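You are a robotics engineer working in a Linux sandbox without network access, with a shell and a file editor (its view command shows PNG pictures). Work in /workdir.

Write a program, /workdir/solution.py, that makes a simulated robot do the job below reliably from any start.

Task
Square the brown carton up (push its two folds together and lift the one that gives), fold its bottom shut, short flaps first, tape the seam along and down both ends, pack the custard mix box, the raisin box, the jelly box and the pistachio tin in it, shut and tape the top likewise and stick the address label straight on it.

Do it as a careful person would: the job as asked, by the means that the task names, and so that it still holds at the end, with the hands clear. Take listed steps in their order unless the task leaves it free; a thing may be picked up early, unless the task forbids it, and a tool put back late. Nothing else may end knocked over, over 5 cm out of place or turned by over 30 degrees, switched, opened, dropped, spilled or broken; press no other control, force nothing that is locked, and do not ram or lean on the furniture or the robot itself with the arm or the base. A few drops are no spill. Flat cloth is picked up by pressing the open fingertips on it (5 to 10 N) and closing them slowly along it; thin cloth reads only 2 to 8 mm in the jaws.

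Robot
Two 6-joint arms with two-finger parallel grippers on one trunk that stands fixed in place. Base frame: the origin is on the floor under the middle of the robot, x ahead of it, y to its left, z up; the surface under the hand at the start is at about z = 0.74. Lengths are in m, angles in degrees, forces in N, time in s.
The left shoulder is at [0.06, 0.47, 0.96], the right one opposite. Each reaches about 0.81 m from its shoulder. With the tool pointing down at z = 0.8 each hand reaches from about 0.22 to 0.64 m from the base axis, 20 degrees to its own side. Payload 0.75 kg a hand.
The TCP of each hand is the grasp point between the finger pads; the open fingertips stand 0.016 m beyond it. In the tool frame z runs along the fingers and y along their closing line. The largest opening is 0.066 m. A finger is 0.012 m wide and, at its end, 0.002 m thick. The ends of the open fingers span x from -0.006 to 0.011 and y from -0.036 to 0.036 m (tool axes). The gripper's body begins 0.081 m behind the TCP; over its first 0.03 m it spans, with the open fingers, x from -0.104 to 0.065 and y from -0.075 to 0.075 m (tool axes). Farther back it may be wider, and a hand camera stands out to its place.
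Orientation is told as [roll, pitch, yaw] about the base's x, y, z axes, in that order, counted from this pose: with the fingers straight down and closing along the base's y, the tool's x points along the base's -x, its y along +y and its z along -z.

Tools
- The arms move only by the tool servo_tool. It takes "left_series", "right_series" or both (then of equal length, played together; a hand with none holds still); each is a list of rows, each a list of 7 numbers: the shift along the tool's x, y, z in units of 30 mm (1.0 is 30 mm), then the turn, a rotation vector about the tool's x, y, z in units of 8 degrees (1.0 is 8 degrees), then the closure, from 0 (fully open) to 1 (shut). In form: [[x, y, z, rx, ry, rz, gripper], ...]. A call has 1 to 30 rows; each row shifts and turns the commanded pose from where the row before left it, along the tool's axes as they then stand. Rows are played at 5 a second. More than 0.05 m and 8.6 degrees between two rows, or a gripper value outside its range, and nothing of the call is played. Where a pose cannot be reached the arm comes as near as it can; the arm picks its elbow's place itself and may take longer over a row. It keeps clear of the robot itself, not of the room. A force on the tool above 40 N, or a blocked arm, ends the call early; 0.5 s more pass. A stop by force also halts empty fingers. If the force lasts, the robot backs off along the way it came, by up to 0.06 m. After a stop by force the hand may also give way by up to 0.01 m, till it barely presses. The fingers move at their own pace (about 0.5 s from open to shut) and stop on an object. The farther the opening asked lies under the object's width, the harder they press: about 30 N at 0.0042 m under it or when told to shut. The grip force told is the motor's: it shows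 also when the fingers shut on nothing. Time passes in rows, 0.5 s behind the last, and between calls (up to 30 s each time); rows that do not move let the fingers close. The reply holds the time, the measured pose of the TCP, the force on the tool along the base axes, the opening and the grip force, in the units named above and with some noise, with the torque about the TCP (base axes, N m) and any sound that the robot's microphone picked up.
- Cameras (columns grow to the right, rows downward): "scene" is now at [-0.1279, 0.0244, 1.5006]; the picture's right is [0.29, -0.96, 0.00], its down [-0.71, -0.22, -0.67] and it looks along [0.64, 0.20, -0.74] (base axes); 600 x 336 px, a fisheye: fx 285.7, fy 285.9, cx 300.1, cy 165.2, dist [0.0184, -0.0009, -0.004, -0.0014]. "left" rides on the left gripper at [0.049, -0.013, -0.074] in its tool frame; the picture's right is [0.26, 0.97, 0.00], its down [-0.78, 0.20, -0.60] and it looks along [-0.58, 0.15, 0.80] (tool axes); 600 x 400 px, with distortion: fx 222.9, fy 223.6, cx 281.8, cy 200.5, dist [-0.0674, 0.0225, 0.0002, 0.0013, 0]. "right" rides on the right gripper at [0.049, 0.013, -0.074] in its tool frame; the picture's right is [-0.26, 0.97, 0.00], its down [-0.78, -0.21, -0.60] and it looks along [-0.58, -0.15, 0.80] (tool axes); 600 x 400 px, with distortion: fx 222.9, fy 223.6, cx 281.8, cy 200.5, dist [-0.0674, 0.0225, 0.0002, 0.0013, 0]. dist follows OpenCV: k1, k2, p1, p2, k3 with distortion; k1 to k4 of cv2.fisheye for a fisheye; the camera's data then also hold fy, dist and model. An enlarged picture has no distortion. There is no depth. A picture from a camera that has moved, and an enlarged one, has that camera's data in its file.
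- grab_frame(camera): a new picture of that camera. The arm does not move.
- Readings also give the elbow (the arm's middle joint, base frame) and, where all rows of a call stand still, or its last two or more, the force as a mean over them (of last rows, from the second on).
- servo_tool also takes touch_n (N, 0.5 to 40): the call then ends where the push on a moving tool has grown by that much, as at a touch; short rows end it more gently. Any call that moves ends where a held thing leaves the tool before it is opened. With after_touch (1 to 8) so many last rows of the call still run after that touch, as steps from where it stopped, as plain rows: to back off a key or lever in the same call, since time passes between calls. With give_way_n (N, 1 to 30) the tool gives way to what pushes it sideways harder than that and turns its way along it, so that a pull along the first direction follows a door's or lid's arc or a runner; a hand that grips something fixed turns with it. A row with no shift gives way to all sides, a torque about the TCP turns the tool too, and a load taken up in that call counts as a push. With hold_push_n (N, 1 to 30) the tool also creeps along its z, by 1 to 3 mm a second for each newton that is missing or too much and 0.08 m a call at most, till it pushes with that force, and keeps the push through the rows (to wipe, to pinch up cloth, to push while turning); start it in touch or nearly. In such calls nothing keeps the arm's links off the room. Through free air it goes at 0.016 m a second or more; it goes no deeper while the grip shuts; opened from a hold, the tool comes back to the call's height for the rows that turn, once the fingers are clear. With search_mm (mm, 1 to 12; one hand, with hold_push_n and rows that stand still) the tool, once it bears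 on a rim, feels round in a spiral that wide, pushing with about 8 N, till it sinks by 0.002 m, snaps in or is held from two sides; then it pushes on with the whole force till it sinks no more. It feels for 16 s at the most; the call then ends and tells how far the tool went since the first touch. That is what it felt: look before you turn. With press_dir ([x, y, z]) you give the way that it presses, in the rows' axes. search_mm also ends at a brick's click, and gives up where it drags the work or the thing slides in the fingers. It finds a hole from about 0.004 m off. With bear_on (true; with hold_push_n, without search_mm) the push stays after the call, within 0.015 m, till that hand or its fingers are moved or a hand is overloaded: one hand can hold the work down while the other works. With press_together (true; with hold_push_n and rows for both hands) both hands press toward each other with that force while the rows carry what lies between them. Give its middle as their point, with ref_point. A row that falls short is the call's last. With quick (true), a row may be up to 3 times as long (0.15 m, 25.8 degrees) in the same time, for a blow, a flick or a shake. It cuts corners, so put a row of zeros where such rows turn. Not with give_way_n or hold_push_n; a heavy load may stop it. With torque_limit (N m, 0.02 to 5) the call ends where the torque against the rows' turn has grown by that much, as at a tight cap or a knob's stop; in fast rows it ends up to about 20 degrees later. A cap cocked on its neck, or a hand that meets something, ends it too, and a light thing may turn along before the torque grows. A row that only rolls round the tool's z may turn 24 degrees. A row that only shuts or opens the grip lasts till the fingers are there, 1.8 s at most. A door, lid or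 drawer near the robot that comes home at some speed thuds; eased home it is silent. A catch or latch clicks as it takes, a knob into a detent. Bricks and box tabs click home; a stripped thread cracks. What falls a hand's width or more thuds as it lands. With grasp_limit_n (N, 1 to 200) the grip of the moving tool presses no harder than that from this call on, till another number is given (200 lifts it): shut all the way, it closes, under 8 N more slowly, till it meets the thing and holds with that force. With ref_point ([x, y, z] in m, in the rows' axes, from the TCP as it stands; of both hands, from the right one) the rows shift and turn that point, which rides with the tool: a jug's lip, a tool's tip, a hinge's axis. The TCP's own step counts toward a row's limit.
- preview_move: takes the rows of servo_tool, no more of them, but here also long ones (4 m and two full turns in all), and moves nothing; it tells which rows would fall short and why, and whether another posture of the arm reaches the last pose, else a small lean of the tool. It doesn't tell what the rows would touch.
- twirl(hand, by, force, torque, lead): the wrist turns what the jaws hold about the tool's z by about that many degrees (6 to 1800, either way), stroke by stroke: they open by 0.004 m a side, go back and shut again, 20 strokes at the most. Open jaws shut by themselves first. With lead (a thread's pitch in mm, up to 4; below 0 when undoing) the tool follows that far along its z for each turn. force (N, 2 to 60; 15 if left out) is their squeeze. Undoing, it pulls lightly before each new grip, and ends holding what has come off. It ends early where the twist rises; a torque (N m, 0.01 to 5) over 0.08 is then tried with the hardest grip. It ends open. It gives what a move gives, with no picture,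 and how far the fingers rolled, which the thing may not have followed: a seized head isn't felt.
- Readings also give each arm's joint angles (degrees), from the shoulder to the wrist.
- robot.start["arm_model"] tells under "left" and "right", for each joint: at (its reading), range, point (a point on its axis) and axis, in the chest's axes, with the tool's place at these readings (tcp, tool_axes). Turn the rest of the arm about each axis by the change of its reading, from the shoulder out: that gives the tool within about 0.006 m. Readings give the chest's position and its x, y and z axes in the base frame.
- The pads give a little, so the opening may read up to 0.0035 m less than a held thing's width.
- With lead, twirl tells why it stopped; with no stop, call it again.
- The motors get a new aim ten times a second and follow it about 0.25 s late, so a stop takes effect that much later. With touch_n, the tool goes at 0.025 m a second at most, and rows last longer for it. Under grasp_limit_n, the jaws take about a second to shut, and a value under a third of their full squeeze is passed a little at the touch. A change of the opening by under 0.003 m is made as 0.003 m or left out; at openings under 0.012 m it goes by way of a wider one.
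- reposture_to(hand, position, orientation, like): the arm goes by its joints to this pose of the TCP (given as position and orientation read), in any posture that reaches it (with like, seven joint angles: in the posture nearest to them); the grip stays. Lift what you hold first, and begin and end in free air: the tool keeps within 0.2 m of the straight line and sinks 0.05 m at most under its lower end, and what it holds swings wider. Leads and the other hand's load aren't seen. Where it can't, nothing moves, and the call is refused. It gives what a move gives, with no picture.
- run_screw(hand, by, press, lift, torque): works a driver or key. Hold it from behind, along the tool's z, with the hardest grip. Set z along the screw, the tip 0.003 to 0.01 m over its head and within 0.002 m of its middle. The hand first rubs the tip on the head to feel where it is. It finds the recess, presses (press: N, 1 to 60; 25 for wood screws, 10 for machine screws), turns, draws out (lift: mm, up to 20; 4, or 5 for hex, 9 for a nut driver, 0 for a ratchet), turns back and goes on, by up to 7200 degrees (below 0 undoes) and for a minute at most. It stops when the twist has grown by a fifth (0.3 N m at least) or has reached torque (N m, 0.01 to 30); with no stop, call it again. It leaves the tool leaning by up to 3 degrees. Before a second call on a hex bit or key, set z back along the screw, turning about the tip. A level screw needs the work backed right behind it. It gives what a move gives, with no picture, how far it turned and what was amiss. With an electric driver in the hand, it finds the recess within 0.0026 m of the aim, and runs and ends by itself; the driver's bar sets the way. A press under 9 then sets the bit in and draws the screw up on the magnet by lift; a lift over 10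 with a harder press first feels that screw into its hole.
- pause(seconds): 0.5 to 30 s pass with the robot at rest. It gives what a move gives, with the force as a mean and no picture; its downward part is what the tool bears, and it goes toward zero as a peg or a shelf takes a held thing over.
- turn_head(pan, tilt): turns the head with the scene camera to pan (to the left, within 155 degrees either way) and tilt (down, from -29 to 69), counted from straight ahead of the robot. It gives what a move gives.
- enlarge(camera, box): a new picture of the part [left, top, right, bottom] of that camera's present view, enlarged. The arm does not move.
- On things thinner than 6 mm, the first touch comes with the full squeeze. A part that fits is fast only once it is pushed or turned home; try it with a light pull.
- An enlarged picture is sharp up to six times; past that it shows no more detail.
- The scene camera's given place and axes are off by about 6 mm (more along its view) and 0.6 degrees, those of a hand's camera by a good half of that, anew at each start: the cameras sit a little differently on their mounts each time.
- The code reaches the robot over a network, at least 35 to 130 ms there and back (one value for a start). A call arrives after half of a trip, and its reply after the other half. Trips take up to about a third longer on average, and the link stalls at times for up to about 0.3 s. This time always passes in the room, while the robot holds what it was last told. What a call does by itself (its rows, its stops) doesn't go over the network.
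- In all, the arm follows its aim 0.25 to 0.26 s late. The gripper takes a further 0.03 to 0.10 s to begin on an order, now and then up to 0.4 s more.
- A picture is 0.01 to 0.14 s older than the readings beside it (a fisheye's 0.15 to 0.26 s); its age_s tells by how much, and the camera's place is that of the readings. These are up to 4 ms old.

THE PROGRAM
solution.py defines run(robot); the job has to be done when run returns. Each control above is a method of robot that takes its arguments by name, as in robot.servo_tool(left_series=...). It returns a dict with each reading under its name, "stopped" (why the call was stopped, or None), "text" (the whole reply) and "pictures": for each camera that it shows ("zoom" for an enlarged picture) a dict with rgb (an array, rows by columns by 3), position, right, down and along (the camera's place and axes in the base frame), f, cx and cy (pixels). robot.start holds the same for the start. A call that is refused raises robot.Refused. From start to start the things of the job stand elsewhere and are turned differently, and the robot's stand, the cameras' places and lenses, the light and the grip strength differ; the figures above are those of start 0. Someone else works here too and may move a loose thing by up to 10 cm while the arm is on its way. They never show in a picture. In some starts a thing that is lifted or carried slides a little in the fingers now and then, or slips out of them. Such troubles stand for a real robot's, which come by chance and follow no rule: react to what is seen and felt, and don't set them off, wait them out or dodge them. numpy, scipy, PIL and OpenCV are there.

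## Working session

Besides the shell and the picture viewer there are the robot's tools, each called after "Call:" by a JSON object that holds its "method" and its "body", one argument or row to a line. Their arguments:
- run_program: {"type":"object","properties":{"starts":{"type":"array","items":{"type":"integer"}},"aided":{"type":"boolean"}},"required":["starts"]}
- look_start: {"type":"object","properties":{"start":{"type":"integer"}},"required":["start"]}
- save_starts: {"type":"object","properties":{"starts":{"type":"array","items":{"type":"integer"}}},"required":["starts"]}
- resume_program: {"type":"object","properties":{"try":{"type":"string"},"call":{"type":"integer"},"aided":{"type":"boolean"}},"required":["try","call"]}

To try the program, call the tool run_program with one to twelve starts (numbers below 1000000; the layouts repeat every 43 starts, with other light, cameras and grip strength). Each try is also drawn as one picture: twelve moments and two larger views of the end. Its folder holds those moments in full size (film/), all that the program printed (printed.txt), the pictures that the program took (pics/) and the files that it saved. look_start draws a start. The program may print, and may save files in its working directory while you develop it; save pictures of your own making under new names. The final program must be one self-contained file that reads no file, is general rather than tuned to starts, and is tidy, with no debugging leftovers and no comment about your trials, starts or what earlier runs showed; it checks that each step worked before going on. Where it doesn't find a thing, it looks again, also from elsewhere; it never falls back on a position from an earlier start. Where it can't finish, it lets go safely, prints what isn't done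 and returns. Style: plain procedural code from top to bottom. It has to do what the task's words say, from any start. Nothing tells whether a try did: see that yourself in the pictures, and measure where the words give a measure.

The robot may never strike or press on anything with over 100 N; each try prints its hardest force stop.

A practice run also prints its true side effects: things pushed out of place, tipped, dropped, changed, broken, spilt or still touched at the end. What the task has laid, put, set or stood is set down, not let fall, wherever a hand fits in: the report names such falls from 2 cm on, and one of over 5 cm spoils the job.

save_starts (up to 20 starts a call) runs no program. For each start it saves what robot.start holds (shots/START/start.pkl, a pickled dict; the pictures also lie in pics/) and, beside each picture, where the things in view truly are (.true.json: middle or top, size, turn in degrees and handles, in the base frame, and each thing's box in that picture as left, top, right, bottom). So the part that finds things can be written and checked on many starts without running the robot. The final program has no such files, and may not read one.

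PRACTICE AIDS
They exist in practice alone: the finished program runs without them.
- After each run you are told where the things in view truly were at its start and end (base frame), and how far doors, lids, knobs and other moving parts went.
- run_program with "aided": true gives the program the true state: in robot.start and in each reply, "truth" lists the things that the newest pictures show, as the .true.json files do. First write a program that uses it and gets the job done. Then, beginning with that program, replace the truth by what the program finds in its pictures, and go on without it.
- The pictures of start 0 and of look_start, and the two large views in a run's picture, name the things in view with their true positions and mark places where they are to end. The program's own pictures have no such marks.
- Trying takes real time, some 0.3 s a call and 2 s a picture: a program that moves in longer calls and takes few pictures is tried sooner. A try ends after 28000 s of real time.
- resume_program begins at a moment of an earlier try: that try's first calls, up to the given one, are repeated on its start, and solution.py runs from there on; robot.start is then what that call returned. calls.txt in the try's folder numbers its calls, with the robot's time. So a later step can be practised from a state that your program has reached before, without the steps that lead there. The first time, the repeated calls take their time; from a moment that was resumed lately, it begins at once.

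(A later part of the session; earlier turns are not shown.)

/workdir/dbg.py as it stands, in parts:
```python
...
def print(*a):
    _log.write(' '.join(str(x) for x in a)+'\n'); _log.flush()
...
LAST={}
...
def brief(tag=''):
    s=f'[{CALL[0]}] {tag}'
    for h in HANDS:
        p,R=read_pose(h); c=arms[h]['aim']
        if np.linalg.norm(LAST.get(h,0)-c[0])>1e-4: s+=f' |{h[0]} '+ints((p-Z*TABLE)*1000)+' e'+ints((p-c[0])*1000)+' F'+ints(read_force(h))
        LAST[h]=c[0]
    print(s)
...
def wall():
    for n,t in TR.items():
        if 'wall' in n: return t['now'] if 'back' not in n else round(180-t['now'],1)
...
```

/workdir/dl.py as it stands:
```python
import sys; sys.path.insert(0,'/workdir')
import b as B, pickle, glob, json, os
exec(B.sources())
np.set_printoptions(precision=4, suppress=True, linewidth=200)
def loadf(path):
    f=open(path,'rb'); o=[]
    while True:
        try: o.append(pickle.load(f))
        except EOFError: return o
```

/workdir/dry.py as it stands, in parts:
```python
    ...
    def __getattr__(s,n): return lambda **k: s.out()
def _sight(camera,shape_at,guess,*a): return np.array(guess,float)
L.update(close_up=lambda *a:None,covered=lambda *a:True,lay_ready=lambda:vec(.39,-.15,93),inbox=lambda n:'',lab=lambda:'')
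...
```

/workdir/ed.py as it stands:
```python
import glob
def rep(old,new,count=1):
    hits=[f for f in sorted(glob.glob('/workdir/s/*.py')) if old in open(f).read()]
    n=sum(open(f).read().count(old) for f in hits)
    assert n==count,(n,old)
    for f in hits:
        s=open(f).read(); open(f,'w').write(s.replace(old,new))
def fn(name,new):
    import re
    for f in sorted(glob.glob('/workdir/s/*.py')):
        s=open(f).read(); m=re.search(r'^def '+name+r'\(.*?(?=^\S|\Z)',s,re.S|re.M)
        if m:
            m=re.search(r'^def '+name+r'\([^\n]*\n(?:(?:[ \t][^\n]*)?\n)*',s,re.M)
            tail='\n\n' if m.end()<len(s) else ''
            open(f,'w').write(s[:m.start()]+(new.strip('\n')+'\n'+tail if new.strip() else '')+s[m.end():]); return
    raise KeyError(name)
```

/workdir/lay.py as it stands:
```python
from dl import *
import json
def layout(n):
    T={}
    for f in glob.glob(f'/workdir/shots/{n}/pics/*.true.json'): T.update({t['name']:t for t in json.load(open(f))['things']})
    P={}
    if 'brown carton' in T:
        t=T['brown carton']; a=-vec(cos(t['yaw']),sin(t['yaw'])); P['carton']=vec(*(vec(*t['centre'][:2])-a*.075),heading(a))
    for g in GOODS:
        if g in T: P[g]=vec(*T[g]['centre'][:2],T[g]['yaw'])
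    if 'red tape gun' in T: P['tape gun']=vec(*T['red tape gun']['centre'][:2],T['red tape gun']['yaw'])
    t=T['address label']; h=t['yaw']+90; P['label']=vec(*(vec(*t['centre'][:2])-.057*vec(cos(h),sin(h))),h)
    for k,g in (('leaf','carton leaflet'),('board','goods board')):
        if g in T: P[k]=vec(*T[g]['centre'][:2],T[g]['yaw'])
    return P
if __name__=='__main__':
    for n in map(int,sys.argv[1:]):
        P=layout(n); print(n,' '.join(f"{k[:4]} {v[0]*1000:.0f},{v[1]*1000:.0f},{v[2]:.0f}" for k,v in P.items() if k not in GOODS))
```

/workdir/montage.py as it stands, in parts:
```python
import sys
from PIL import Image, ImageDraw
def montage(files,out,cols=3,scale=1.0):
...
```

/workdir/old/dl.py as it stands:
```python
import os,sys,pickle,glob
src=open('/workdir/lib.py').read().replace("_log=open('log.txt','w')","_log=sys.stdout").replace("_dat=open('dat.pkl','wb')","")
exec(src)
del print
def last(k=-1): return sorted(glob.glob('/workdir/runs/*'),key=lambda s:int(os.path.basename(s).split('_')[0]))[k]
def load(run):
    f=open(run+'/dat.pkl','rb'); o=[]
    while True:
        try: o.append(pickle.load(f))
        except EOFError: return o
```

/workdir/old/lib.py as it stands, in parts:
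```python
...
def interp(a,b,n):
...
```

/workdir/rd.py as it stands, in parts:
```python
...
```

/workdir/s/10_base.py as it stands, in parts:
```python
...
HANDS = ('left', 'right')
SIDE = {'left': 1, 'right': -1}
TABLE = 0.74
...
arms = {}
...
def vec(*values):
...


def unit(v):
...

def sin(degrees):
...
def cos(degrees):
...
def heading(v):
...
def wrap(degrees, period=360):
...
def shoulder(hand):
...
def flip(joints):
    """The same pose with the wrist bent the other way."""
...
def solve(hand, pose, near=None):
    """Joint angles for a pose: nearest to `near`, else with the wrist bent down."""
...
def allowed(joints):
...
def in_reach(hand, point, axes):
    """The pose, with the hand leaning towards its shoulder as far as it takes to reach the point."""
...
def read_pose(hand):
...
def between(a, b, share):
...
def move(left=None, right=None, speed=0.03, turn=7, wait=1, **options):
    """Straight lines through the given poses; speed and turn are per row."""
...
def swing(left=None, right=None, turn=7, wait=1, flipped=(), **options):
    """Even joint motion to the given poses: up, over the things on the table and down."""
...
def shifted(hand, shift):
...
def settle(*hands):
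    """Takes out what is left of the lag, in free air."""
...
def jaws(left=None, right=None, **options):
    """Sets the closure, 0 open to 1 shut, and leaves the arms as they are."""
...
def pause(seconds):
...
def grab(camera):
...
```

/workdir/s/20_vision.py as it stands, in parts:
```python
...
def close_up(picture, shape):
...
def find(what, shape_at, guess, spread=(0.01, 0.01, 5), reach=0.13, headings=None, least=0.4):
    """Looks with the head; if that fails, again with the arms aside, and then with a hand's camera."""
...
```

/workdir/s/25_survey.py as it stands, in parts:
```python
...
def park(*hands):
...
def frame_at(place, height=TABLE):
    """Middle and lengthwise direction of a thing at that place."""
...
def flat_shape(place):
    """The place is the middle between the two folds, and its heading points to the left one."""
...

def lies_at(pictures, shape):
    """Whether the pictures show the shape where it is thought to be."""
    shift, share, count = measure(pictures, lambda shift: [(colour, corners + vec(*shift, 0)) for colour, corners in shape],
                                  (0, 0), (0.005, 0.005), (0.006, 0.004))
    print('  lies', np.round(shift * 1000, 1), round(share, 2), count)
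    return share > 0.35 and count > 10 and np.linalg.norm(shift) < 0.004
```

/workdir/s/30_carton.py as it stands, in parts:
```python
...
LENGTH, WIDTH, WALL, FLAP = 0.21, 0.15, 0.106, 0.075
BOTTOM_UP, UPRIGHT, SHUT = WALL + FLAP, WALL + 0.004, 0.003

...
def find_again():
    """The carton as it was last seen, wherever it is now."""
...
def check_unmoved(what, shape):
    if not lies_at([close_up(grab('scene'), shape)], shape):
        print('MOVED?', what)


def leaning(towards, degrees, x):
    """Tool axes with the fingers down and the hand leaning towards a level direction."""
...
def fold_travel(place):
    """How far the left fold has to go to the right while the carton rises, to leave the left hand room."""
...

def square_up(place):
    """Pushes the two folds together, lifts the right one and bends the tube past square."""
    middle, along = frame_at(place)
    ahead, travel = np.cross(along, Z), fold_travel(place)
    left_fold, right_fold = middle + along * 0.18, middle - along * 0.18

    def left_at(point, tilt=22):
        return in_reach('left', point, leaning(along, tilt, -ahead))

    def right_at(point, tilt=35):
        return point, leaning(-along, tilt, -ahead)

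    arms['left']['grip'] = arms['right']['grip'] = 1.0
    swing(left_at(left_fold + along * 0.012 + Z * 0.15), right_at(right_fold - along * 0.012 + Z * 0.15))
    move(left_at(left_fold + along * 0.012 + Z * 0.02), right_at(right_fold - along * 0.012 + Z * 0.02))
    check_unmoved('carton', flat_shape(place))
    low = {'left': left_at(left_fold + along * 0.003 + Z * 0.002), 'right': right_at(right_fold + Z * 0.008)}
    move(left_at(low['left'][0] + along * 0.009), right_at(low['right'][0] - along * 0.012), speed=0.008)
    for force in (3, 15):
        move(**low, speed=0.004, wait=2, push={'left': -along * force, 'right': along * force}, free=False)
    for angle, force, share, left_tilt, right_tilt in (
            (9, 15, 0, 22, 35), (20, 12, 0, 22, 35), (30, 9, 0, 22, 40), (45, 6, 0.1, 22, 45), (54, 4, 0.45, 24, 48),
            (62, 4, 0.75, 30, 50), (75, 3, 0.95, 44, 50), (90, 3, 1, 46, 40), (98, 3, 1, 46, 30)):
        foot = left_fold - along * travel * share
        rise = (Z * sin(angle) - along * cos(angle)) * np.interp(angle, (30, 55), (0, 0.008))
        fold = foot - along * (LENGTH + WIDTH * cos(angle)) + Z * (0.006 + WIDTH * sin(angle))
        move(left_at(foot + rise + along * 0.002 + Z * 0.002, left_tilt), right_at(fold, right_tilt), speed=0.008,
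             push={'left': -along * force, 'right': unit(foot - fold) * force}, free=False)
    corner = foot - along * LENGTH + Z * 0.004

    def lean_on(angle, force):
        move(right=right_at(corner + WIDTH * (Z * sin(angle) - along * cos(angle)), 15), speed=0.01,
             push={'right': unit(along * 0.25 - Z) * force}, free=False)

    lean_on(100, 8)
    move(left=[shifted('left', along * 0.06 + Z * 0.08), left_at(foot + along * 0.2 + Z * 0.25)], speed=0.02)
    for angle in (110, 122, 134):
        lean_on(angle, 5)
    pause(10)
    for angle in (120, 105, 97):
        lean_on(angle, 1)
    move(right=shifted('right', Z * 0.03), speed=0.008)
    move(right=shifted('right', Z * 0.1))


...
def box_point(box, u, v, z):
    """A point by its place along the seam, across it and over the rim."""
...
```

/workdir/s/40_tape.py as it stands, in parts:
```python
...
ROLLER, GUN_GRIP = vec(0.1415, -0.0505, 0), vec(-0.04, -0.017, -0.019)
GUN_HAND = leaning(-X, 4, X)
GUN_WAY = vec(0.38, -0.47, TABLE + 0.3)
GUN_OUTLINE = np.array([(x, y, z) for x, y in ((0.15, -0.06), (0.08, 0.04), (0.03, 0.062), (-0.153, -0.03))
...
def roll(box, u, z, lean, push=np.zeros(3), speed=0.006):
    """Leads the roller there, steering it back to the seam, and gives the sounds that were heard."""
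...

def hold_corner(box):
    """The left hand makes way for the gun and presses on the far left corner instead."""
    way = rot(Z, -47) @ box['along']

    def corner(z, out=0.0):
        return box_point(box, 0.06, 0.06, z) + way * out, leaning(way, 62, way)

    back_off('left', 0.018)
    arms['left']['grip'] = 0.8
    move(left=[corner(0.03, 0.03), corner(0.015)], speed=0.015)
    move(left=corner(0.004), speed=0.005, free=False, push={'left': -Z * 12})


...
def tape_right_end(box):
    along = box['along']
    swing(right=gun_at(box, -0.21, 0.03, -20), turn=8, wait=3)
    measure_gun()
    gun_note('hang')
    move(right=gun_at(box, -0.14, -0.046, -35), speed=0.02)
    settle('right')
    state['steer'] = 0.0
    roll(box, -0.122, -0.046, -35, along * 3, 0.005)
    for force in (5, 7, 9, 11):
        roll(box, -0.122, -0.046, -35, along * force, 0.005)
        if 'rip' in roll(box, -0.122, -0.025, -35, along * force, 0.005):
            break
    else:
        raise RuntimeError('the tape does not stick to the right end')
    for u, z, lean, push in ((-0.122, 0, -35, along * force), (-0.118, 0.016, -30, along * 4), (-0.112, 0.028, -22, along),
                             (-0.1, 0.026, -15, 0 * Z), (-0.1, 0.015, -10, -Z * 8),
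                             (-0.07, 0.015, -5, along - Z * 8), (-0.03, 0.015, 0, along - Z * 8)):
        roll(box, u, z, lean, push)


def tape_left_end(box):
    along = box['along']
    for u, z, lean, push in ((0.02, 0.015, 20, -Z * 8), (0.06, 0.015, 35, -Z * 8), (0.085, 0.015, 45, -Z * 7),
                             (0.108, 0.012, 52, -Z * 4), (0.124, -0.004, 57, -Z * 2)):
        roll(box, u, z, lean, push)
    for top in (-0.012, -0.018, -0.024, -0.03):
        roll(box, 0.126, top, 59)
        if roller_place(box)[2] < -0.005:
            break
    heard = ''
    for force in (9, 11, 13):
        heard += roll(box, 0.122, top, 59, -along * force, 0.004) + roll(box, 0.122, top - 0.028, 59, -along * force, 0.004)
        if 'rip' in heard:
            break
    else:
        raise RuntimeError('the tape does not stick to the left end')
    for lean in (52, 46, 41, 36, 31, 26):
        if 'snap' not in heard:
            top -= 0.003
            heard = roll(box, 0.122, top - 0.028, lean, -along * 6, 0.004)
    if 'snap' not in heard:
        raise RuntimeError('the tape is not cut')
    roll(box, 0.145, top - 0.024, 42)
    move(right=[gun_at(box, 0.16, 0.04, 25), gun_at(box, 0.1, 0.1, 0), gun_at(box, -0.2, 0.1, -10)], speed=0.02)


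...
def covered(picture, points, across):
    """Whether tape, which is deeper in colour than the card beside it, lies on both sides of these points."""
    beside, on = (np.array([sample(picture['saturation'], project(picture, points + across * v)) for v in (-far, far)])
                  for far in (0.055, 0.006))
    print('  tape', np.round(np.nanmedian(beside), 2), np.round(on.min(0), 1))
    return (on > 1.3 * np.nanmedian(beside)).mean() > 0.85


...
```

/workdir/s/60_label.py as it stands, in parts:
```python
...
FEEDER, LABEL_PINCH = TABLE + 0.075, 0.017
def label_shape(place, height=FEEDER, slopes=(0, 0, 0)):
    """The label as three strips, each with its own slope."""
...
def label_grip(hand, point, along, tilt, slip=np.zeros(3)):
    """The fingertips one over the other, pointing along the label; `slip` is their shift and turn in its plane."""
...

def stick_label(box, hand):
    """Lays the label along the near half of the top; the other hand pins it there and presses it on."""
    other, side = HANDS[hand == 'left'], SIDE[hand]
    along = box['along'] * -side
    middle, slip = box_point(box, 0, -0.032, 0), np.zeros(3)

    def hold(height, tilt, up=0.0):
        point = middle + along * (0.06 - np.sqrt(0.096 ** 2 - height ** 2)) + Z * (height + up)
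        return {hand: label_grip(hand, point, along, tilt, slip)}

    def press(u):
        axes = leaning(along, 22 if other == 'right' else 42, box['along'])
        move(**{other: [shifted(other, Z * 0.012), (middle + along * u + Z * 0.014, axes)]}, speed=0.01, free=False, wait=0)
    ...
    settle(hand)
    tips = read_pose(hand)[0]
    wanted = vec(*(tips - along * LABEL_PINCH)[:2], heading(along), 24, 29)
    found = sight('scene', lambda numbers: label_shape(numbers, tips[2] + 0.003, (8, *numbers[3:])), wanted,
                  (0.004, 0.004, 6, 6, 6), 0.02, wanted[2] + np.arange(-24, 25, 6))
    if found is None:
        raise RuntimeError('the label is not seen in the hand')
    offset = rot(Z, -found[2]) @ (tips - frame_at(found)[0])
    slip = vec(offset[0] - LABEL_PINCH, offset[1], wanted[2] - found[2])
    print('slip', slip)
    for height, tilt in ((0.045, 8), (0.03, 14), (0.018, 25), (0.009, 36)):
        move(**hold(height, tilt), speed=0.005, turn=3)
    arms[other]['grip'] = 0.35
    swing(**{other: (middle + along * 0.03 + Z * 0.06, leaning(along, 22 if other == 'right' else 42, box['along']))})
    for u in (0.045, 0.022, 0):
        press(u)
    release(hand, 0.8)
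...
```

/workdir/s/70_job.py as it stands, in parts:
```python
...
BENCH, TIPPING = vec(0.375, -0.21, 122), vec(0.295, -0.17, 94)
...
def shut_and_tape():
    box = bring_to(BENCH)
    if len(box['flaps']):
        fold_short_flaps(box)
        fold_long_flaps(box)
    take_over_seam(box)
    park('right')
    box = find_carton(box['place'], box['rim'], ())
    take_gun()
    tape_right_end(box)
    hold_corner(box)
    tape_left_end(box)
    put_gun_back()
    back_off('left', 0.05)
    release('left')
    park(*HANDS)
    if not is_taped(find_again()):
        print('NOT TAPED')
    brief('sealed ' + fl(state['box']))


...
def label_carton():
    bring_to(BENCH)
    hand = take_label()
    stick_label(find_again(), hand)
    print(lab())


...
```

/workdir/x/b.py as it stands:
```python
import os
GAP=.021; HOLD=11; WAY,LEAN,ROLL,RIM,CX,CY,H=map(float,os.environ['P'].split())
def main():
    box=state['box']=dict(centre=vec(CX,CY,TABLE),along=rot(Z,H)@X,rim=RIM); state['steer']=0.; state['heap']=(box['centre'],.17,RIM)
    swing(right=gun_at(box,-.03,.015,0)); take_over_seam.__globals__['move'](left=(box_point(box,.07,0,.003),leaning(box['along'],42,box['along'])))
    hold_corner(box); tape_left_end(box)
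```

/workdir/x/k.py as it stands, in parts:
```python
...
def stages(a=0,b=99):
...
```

```bash
cd /workdir && python3 lay.py $(seq 0 19); cat > /tmp/lab.py <<'E'
import sys; sys.path.insert(0,'/workdir')
from lay import *
def path(hand,place):
    end,along=frame_at(place,FEEDER)
    return [label_grip(hand,end+along*d+Z*u,along,t) for d,u,t in ((-.05,.06,22),(-.012,.004,22),(.015,0,22),(.016,.015,18),(.02,.03,10),(.028,.05,8),(-.12,.13,8))]
def trace(hand,poses,flipped):
    q=solve(hand,poses[0])
    if q is None: return None
    if flipped: q=wrap(flip(q))
    Q=[q]
    for a,b in zip(poses,poses[1:]):
        for s in np.linspace(0,1,8):
            q=solve(hand,between(a,b,s),q)
            if q is None: return None
            Q.append(q)
    return np.array(Q)
for n in range(20):
    pl=layout(n)['label']; s=f'{n} {np.round(pl,2)}'
    for hand in HANDS:
        for f in (0,1):
            Q=trace(hand,path(hand,pl),f)
            if Q is not None and all(allowed(q) for q in Q): s+=f' | {hand[0]}{f} q4 {Q[:,3].min():.0f}..{Q[:,3].max():.0f} q5 {np.abs(Q[:,4]).min():.0f} q6 {Q[:,5].min():.0f}..{Q[:,5].max():.0f}'
    print(s)
for hand in HANDS:
    side=SIDE[hand]; mid,al=frame_at(BENCH,TABLE+.11); along=-side*al; mid=mid-np.cross(al,Z)*.032
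    P=[label_grip(hand,mid+along*(0.06-np.sqrt(.096**2-h**2))+Z*(h+u),along,t) for h,t,u in((.045,8,.06),(.045,8,0),(.009,36,0))]
    print(hand,[np.round(solve(hand,p)) for p in P])
E
python3 /tmp/lab.py
```

```text
0 labe 500,120,-4 boar 373,160,-88
1 cart 399,-195,92 labe 543,190,-32 boar 398,200,-90
2 labe 591,-160,1
3 cart 441,-208,82 labe 606,113,-34 boar 398,150,-90
4 cart 411,-209,96 labe 571,95,4 boar 388,131,-95
5 cart 433,-212,106 labe 538,117,11 boar 398,187,-106
6 cart 395,-119,101 labe 558,113,-7 boar 367,248,110
7 cart 388,-249,82 labe 584,71,-8 boar 424,163,-108
8 cart 486,-104,104 labe 593,192,15 boar 430,269,60
9 cart 401,-248,89 labe 572,82,-26 boar 383,139,-94
10 cart 417,-156,71 labe 515,150,0 boar 348,200,-90
11 labe 517,48,20 boar 348,150,-90
12 cart 416,-152,84 labe 488,134,7 boar 358,227,-98
13 labe 575,223,-7 boar 370,233,-89
14 labe 567,247,-24 boar 374,275,-172
15 cart 391,-238,114 labe 539,15,1 boar 366,128,-97
16 cart 386,-128,86 labe 565,119,11 boar 359,247,83
17 cart 425,-102,109 labe 554,134,31 boar 384,232,-91
18 labe 468,181,9 boar 358,260,-91
19 cart 397,-100,90 labe 515,200,0 boar 348,250,-90
0 [ 0.5   0.12 -4.  ] | l0 q4 -121..-103 q5 49 q6 50..61 | l1 q4 59..77 q5 49 q6 -130..-119
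1 [  0.54   0.19 -32.  ] | l1 q4 -6..-3 q5 39 q6 -88..-87
2 [ 0.59 -0.16  1.  ] | r0 q4 -126..-108 q5 41 q6 47..58 | r1 q4 54..72 q5 41 q6 -133..-122
3 [  0.61   0.11 -34.  ] | l1 q4 -3..-2 q5 25 q6 -89..-88
4 [0.57 0.1  4.  ] | l0 q4 -109..-90 q5 49 q6 34..44 | l1 q4 71..90 q5 49 q6 -146..-136
5 [ 0.54  0.12 11.  ] | l0 q4 -103..-85 q5 56 q6 36..46 | l1 q4 77..95 q5 56 q6 -144..-134
6 [ 0.56  0.11 -7.  ] | l0 q4 -127..-110 q5 41 q6 48..59 | l1 q4 53..70 q5 41 q6 -132..-121
7 [ 0.58  0.07 -8.  ] | l0 q4 -122..-104 q5 38 q6 38..52 | l1 q4 58..76 q5 38 q6 -142..-128
8 [ 0.59  0.19 15.  ] | l0 q4 -108..-90 q5 52 q6 38..48 | l1 q4 72..90 q5 52 q6 -142..-132
9 [  0.57   0.08 -26.  ] | l0 q4 -157..-146 q5 29 q6 67..76 | l1 q4 23..34 q5 29 q6 -113..-104
10 [0.51 0.15 0.  ] | l0 q4 -120..-102 q5 49 q6 50..61 | l1 q4 60..78 q5 49 q6 -130..-119
11 [ 0.52  0.05 20.  ] | l0 q4 -88..-71 q5 71 q6 22..28 | l1 q4 92..109 q5 71 q6 -158..-152 | r0 q4 -119..-100 q5 35 q6 29..48 | r1 q4 61..80 q5 35 q6 -151..-132
12 [0.49 0.13 7.  ] | l0 q4 -107..-89 q5 56 q6 45..56 | l1 q4 73..91 q5 56 q6 -135..-124
13 [ 0.58  0.22 -7.  ] | l0 q4 -146..-132 q5 41 q6 64..74 | l1 q4 34..48 q5 41 q6 -116..-106
14 [  0.57   0.25 -24.  ] | l1 q4 -1..-0 q5 40 q6 -90..-90
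15 [0.54 0.02 1.  ] | l0 q4 -101..-83 q5 52 q6 24..36 | l1 q4 79..97 q5 52 q6 -156..-144 | r0 q4 -98..-81 q5 52 q6 18..32 | r1 q4 82..99 q5 52 q6 -162..-148
16 [ 0.57  0.12 11.  ] | l0 q4 -103..-85 q5 54 q6 34..43 | l1 q4 77..95 q5 54 q6 -146..-137
17 [ 0.55  0.13 31.  ] | l0 q4 -87..-70 q5 73 q6 25..32 | l1 q4 93..110 q5 73 q6 -155..-148
18 [0.47 0.18 9.  ] | l0 q4 -109..-88 q5 58 q6 51..62 | l1 q4 71..92 q5 58 q6 -129..-118
19 [0.51 0.2  0.  ] | l0 q4 -128..-107 q5 50 q6 57..68 | l1 q4 52..73 q5 50 q6 -123..-112
left [array([  72.,   46.,   73., -144.,   24.,   59.]), array([  72.,   52.,   72., -151.,   30.,   66.]), array([ 71.,  51.,  62., -38.,  18., -46.])]
right [array([  6.,  29., 104.,  66., 103., 132.]), array([  6.,  38., 104.,  64.,  99., 124.]), array([  9.,  28., 107.,  50.,  79., 132.])]
```

```bash
cd /workdir && for s in 0 5 7 9 17; do echo "# $s"; sed -n '/== 10/,$p' runs/080_start$s/log.txt | head -12 | cut -c1-150; done; python3 montage.py v/m.png 3 0.65 runs/080_start7/pics/589_zoom.png runs/080_start7/pics/595_zoom.png runs/080_start7/pics/600_zoom.png
```

```text
# 0
== 10 stick the label on [551] t=1105.8
[553] seen 43 scene 374,-214 [121.8  -1.3] 0.76 143
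[553] stands l=90 r=90 f=90 b=90 w=89.0 c=378,-214,748 -58
[555] seen 44 scene 497,122 [-4.] 1.00 75
  lies [ 1.3 -0.2] 1.0 58
  lies [-1.3  0.6] 0.27 6
[568] seen 45 scene 374,-213 [121.8  -1.5] 0.82 129
[574] seen 46 scene 328,-197 [-58.9  23.5  28. ] 0.98 61
slip [-0.0036 -0.0035  0.647 ]
[599] seen 47 scene 316,-180 [-57.] 1.00 82
LAB uvz=5,-32,110 yaw=1 tilt=0 z=[0.85, 0.85] c=379,-215
== END [599] t=1177.6
# 5
== 10 stick the label on [545] t=1086.8
[547] seen 42 scene 377,-211 [117.9  -1.3] 0.79 147
[547] stands l=90 r=90 f=90 b=90 w=89.2 c=380,-213,748 -62
[549] seen 43 scene 536,120 [10.8] 0.97 71
  lies [1.5 0.3] 1.0 59
  lies [-4.5 -4.6] 0.66 21
[561] seen 44 scene 376,-211 [117.8  -1.4] 0.83 125
[566] seen 45 scene 329,-188 [-62.3  25.   28.6] 1.00 64
slip [-0.0007 -0.0012  0.0128]
[591] seen 46 scene 325,-176 [-61.5] 1.00 82
LAB uvz=0,-31,110 yaw=0 tilt=0 z=[0.85, 0.85] c=380,-214
== END [591] t=1154.7
# 7
== 10 stick the label on [540] t=1135.0
[542] seen 41 scene 367,-211 [124.   -1.9] 0.80 151
[542] stands l=90 r=90 f=90 b=90 w=90.0 c=378,-212,748 -54
[544] seen 42 scene 578,70 [-8.8] 0.99 72
  lies [ 0.3 -0.1] 1.0 56
  lies [ 2.6 -1.1] 0.59 13
[560] seen 43 scene 574,-48 [-0.6] 0.14 10
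[563] seen 44 scene 443,-79 [-55.7] 0.30 24
[566] seen 45 left 489,27 [-27.7] 0.24 18
[571] seen 46 right 517,-8 [-45.9] 0.26 24
TROUBLE [573] stick the label on: the label is not to be seen find:639<take_label:1538<label_carton:1659<attempt:1686
[584] seen 47 scene 367,-211 [124.   -1.8] 0.80 150
# 9
== 10 stick the label on [529] t=1094.9
[531] seen 41 scene 372,-224 [123.9  -2.1] 0.80 149
[531] stands l=90 r=90 f=90 b=90 w=90.0 c=374,-223,748 -56
[533] seen 42 scene 574,85 [-25.4] 1.00 75
  lies [ 0.5 -0.3] 1.0 63
  lies [0.8 1.6] 0.38 3
[545] seen 43 scene 372,-224 [124.   -1.9] 0.76 135
[549] seen 44 scene 325,-210 [-55.5  23.7  28.1] 0.98 61
slip [-0.0028 -0.0003 -0.5666]
[574] seen 45 scene 313,-197 [-55.7] 1.00 82
LAB uvz=1,-38,110 yaw=0 tilt=0 z=[0.85, 0.851] c=374,-223
== END [574] t=1165.3
# 17
== 10 stick the label on [563] t=1157.4
[565] seen 43 scene 372,-211 [117.3  -1.6] 0.80 149
[565] stands l=90 r=90 f=90 b=90 w=89.9 c=375,-212,748 -61
[567] seen 44 scene 554,134 [31.] 1.00 77
  lies [0.7 0.6] 1.0 62
  lies [-1.1  4.3] 0.2 4
[580] seen 45 scene 372,-211 [117.3  -1.8] 0.83 148
[586] seen 46 scene 326,-191 [-63.1  23.3  29.1] 0.98 65
slip [-0.0031 -0.0006  0.3564]
[611] seen 47 scene 321,-177 [-62.5] 1.00 82
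LAB uvz=0,-31,111 yaw=-2 tilt=0 z=[0.85, 0.852] c=375,-212
== END [611] t=1229.4
```

View /workdir/v/m.png

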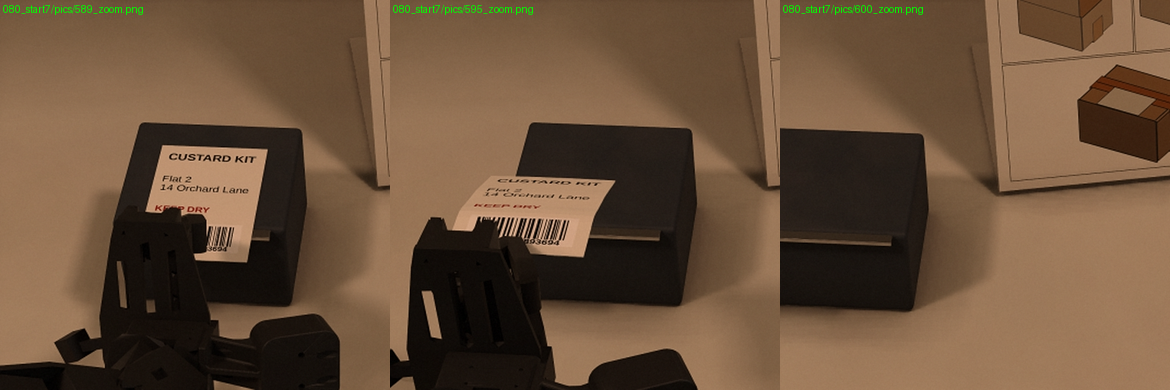

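```bash
cd /workdir && cat > /tmp/e1.py <<'E'
import sys; sys.path.insert(0,'/workdir')
from ed import *
rep("BOTTOM_UP, UPRIGHT, SHUT = WALL + FLAP, WALL + 0.004, 0.003","BOTTOM_UP, UPRIGHT, SHUT = WALL + FLAP, WALL + 0.001, 0.003")
rep("def lies_at(pictures, shape):","def lies_at(pictures, shape, least=0.35):")
rep("return share > 0.35 and count > 10 and np.linalg.norm(shift) < 0.004","return share > least and count > 10 and np.linalg.norm(shift) < 0.004")
rep("        print('MOVED?', what)","        raise RuntimeError(f'the {what} is no longer where it was')")
fn('square_up','''
def square_up(place):
    """Pushes the two folds together, lifts the right one and bends the tube past square."""
    middle, along = frame_at(place)
    ahead, travel = np.cross(along, Z), fold_travel(place)
    left_fold, right_fold = middle + along * 0.18, middle - along * 0.18

    def left_at(point, tilt=22):
        return in_reach('left', point, leaning(along, tilt, -ahead))

    def right_at(point, tilt=35):
        return point, leaning(-along, tilt, -ahead)

    def beside_folds(height):
        return left_at(left_fold + along * 0.012 + Z * height), right_at(right_fold - along * 0.012 + Z * (height + 0.008))

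    def squeeze(angle, force, share=0.0, left_tilt=22, right_tilt=35):
        """Gives how far apart the fingertips are then."""
        foot = left_fold - along * travel * share
        rise = (Z * sin(angle) - along * cos(angle)) * np.interp(angle, (30, 55), (0, 0.008))
        fold = foot - along * (LENGTH + WIDTH * cos(angle)) + Z * (np.interp(angle, (9, 45), (0.01, 0.006)) + WIDTH * sin(angle))
        move(left_at(foot + rise + along * 0.002 + Z * 0.001, left_tilt), right_at(fold, right_tilt),
             speed=0.008 if angle else 0.004, free=False,
             push={'left': -along * force - Z * (2 + 0.2 * force) * (angle < 25), 'right': unit(foot - fold) * force})
        span = np.linalg.norm(read_pose('left')[0] - read_pose('right')[0])
        LAST.clear(); brief(f'sq {angle} {force} w={wall()} span={span*1000:.0f}')
        return span

    arms['left']['grip'] = arms['right']['grip'] = 1.0
    swing(*beside_folds(0.15))
    move(*beside_folds(0.018))
    check_unmoved('carton', flat_shape(place))
    move(*beside_folds(0.001), speed=0.008, free=False)
    squeeze(0, 3)
    for force in (14, 18, 22):
        flat = squeeze(0, force)
        if min(flat, squeeze(9, force)) < 0.352:
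            raise RuntimeError('a fingertip has slipped off its fold')
        squeeze(20, force - 3)
        if squeeze(30, force - 5, 0, 22, 40) < flat - 0.007:
            break
    else:
        raise RuntimeError('the fold does not give')
    for stage in ((45, 6, 0.1, 22, 45), (54, 4, 0.45, 24, 48), (62, 4, 0.75, 30, 50), (75, 3, 0.95, 44, 50),
                  (90, 3, 1, 46, 40), (98, 3, 1, 46, 30)):
        squeeze(*stage)
    corner = left_fold - along * (travel + LENGTH) + Z * 0.004

    def lean_on(angle, force):
        move(right=right_at(corner + WIDTH * (Z * sin(angle) - along * cos(angle)), 15), speed=0.01,
             push={'right': unit(along * 0.25 - Z) * force}, free=False)

    lean_on(100, 8)
    move(left=[shifted('left', along * 0.06 + Z * 0.08), left_at(corner + along * 0.41 + Z * 0.25)], speed=0.02)
    for angle in (110, 122, 134):
        lean_on(angle, 5)
    pause(10)
    for angle in (120, 105, 97):
        lean_on(angle, 1)
    move(right=shifted('right', Z * 0.03), speed=0.008)
    move(right=shifted('right', Z * 0.1))
''')
# tape
rep('''    for u, z, lean, push in ((-0.122, 0, -35, along * force), (-0.118, 0.016, -30, along * 4), (-0.112, 0.028, -22, along),
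                             (-0.1, 0.026, -15, 0 * Z), (-0.1, 0.015, -10, -Z * 8),
                             (-0.07, 0.015, -5, along - Z * 8), (-0.03, 0.015, 0, along - Z * 8)):
        roll(box, u, z, lean, push)
''','''    for u, z, lean, push in ((-0.122, 0, -35, along * force), (-0.118, 0.016, -30, along * 4), (-0.1, 0.026, -20, along),
                             (-0.094, 0.024, -15, along), (-0.094, 0.015, -10, along * 2 - Z * 11)):
        roll(box, u, z, lean, push)
    lay_along(box, (-0.094, -10), (-0.062, -5), (-0.03, 0))
''')
rep('''    for u, z, lean, push in ((0.02, 0.015, 20, -Z * 8), (0.06, 0.015, 35, -Z * 8), (0.085, 0.015, 45, -Z * 7),
                             (0.108, 0.012, 52, -Z * 4), (0.124, -0.004, 57, -Z * 2)):
        roll(box, u, z, lean, push)
''','''    lay_along(box, (-0.03, 0), (0.01, 17), (0.045, 30), (0.08, 43))
    roll(box, 0.106, 0.012, 52, -Z * 6)
    roll(box, 0.124, -0.004, 57, -Z * 2)
''')
rep('''def hold_corner(box):''','''def lay_along(box, *stages):
    """Rolls over the top, by (place, lean). Where no tape comes off the roll, it goes back and presses harder."""
    for (start, first_lean), (end, lean) in zip(stages, stages[1:]):
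        for force in (PRESS, 16, 20):
            if 'rip' in roll(box, end, 0.015, lean, box['along'] * (end < 0) - Z * force):
                break
            roll(box, end, 0.022, lean)
            roll(box, start, 0.022, first_lean)
            roll(box, start, 0.015, first_lean, -Z * (force + 4))
        else:
            raise RuntimeError('the tape does not stick to the seam')


def hold_corner(box):''')
rep("GUN_HAND = leaning(-X, 4, X)","GUN_HAND = leaning(-X, 4, X)\nPRESS = 12")
rep("return (on > 1.3 * np.nanmedian(beside)).mean() > 0.85","return (on > 1.18 * np.nanmedian(beside)).mean() > 0.85")
rep("        print('NOT TAPED')","        raise RuntimeError('the tape leaves part of the seam bare')")
# label
fn('take_label','''
def label_skew(hand, place):
    """How far the hand turns from the label's length, so that its wrist bends to the side."""
    bearing = heading(frame_at(place)[0] - shoulder(hand))
    return SIDE[hand] * np.clip(14 - SIDE[hand] * wrap(place[2] - bearing), 0, 30)


def take_label():
    """Pinches the end that juts out of the feeder and peels the label off. Gives the hand that holds it, and its skew."""
    def grip(hand, depth, up=0.0, tilt=22):
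        end, along = frame_at(place, FEEDER)
        return label_grip(hand, end + along * depth + Z * up, along, tilt, vec(0, 0, label_skew(hand, place)))

    peel = ((0.016, 0.015, 18), (0.02, 0.03, 10), (0.028, 0.05, 8))
    place = find('label', label_shape, vec(0.53, 0.05, 0), reach=0.35)
    for _ in range(4):
        hand = 'left' if all(allowed(solve('left', grip('left', *stage))) for stage in ((0.02,), *peel)) else 'right'
        arms[hand]['grip'] = 0.0
        swing(**{hand: grip(hand, -0.05, 0.06)})
        move(**{hand: grip(hand, -0.012, 0.004)}, speed=0.015)
        settle(hand)
        if lies_at([close_up(grab('scene'), label_shape(place))], label_shape(place)):
            move(**{hand: grip(hand, 0.015)}, speed=0.008, touch_n=8)
            settle(hand)
            jaws(**{hand: 1}, grasp_limit_n=200)
            move(**{hand: [grip(hand, *stage) for stage in peel]}, speed=0.006, free=False)
            move(**{hand: grip(hand, -0.12, 0.13, 8)}, speed=0.015)
            if not lies_at([close_up(grab('scene'), label_shape(place))], label_shape(place), 0.88):
                arms[hand]['holds'] = 'label'
                return hand, label_skew(hand, place)
            jaws(**{hand: 0})
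        move(**{hand: grip(hand, -0.08, 0.08)}, speed=0.02)
        park(hand)
        place = find('label', label_shape, place)
    raise RuntimeError('the label cannot be taken from its feeder')
''')
rep("def stick_label(box, hand):","def stick_label(box, hand, skew):")
rep("middle, slip = box_point(box, 0, -0.032, 0), np.zeros(3)","middle, slip = box_point(box, 0, -0.032, SHUT), vec(0, 0, skew)")
rep("offset[1], wanted[2] - found[2])","offset[1], skew + wanted[2] - found[2])")
rep('''    hand = take_label()
    stick_label(find_again(), hand)''','''    hand, skew = take_label()
    stick_label(find_again(), hand, skew)''')
E
python3 /tmp/e1.py && python3 rd.py 080_start0 378 392 right | cut -c1-170; sed -n '/== 7/,/== 8/p' runs/080_start0/log.txt | cut -c1-170
```

```text
378 t=750 |r 293,-29,92 e3,6,10 F-1,-2,1 q66,32,85,-12,58,-107 g66  
379 t=752 |r 296,-38,45 e0,1,1 F0,1,2 q65,37,87,-11,52,-108 g66  
380 t=752 |r 296,-38,45 e0,1,1 F0,1,2 q65,37,87,-11,52,-108 g66  
381 t=754 |r 296,-42,18 e0,-2,2 F1,0,2 q65,39,88,-12,49,-107 g66  
382 t=756 |r 296,-42,16 e1,-3,1 F-1,0,8 q65,40,88,-12,49,-107 g49  
383 t=758 |r 295,-41,42 e0,-2,-3 F2,2,-5 q65,37,88,-11,52,-108 g49  
384 t=760 |r 309,-19,145 e0,0,0 F0,-2,1 q64,25,87,-11,53,-108 g29  stopped in row 4 (right hand): the held 
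385 t=761 |r 309,-19,145 e0,0,0 F0,-1,1 q64,25,87,-11,53,-108 g23  
386 t=762 |r 306,-18,146 e-2,1,0 F3,7,-1 q65,25,87,-11,53,-108 g23  
387 t=764 |r 300,-21,172 e-3,1,-3 F1,1,-4 q65,22,86,-11,57,-109 g23  
388 t=765 |r 300,-21,191 e-3,1,-3 F0,1,-3 q65,21,84,-10,60,-110 g23  
389 t=765 |r 300,-21,192 e-3,1,-3 F0,1,-4 q65,21,84,-10,60,-110 g23  
390 t=766 |r 300,-21,193 e-3,1,-2 F1,0,-3 q65,21,84,-10,60,-110 g23  
391 t=768 |r 300,-21,193 e-3,1,-2 F0,2,-2 q65,21,84,-10,60,-110 g23  
392 t=769 |r 300,-21,194 e-3,1,-1 F1,2,-3 q65,21,84,-10,60,-110 g23  
== 7 pack the jelly box [358] t=712.2
[360] seen 29 scene 374,-214 [123.    0.7 -12.3  -0.2 -25.4 -26.4] 0.87 236
[360] stands l=0 r=0 f=-28 b=-26 w=88.9 c=378,-214,748 -58 |r 302,-638,256 e2,2,-4 F3,-3,1
[362] seen 30 left 416,222 [-0.7  0.8] 1.00 72
  lies [ 0.4 -0.3] 1.0 70
[367] take jelly box 0.0493 |l 414,221,25 e-1,-1,0 F0,-1,6
[370] over 0.0493 |l 290,-34,73 e0,1,1 F-3,7,1
[371] near True |l 290,-32,19 e0,3,-5 F-2,5,0
[372] down |l 291,-38,13 e1,-3,2 F-1,4,0
[378] seen 31 right 296,-39 [0.9 0.7] 1.00 54
  lies [-0.1  0.1] 1.0 47
[382] take jelly box 0.0493 |l 328,501,270 e-2,1,10 F2,0,1 |r 296,-42,16 e1,-3,1 F-1,0,8
STOP 384 stopped in row 4 (right hand): the held thing left the tool; the commanded pose is now the measured one
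TROUBLE [384] pack the jelly box: a move was stopped in row 4 (right hand): the held thing left the tool; the commanded pose is now the measured one play:236<swing:295<se
[395] seen 32 scene 374,-215 [123.    0.8 -12.3  -0.1 -25.4 -26.5] 0.88 239
[395] stands l=0 r=0 f=-28 b=-26 w=88.9 c=378,-214,748 -58 |r 300,-638,256 e0,2,-4 F3,-3,1
[398] seen 33 right 305,-27 [-1.3  0.7] 1.00 58
  lies [0.1 0.2] 1.0 50
[402] take jelly box 0.0493 |r 306,-29,15 e1,-1,0 F-2,-2,5
[406] over 0.0493 |r 400,-252,230 e1,1,0 F-3,-4,-2
[407] near True |r 398,-250,74 e-2,4,0 F1,0,2
[408] down |r 397,-251,63 e-2,2,2 F0,0,2
IN jell uvz=-40,-2,63 yaw=0 tilt=0
== 8 pack the raisin box [411] t=814.7
```

```bash
cd /workdir && sed -i 's/def _sight(camera,shape_at,guess,\*a)/def _sight(camera,shape_at,guess,*a)/' dry.py && ./b.py k,d && python3 dry.py 2>&1 | tail -25 | cut -c1-160; grep -E "TROUBLE|==" /tmp/dry.log | cut -c1-150; cat x/a.py; ./b.py k,a
```

```text
3 {'l': '47 40 89 24 35 32', 'r': '0 27 121 52 46 -44'}  ONGUN
4 {'l': '47 42 89 25 33 31', 'r': '0 30 121 54 44 -47'}  ONGUN
5 {'l': '49 43 87 24 34 32', 'r': '3 30 121 55 44 -46'}  ONGUN
6 {'l': '52 43 86 25 33 32', 'r': '6 30 121 56 45 -46'}  ONGUN
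7 {'l': '52 43 86 25 33 32', 'r': '7 26 121 53 47 -42'}  ONGUN
8 {'r': '7 26 121 53 47 -42'}  ONGUN
9 {'r': '7 26 121 53 47 -42'}  ONGUN
10 {'r': '5 21 121 49 51 -38'}  ONGUN
18 {'l': '47 40 89 24 35 32', 'r': '0 27 121 52 46 -44'}  ONGUN
19 {'l': '47 42 89 25 33 31', 'r': '0 30 121 54 44 -47'}  ONGUN
20 {'l': '49 43 87 24 34 32', 'r': '3 30 121 55 44 -46'}  ONGUN LOW left((-0.001), 'tip')
21 {'l': '52 43 86 25 33 32', 'r': '6 30 121 56 45 -46'}  ONGUN
22 {'l': '52 43 86 25 33 32', 'r': '7 26 121 53 47 -42'}  ONGUN
23 {'r': '7 26 121 53 47 -42'}  ONGUN
24 {'r': '7 26 121 53 47 -42'}  ONGUN
25 {'r': '5 21 121 49 51 -38'}  ONGUN
33 {'l': '47 40 89 24 35 32', 'r': '0 27 121 52 46 -44'}  ONGUN
34 {'l': '47 42 89 25 33 31', 'r': '0 30 121 54 44 -47'}  ONGUN
35 {'l': '49 43 87 24 34 32', 'r': '3 30 121 55 44 -46'}  ONGUN LOW left((-0.001), 'tip')
36 {'l': '52 43 86 25 33 32', 'r': '6 30 121 56 45 -46'}  ONGUN
37 {'l': '52 43 86 25 33 32', 'r': '7 26 121 53 47 -42'}  ONGUN
38 {'r': '7 26 121 53 47 -42'}  ONGUN
39 {'r': '7 26 121 53 47 -42'}  ONGUN
40 {'r': '5 21 121 49 51 -38'}  ONGUN
dry ok
== 1 square the carton up [1] t=0.0
TROUBLE [7] square the carton up: a fingertip has slipped off its fold square_up:957<open_carton:1649<attempt:1722
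TROUBLE [22] square the carton up: a fingertip has slipped off its fold square_up:957<open_carton:1649<attempt:1722
TROUBLE [37] square the carton up: a fingertip has slipped off its fold square_up:957<open_carton:1649<attempt:1722
def main(): stages()
```

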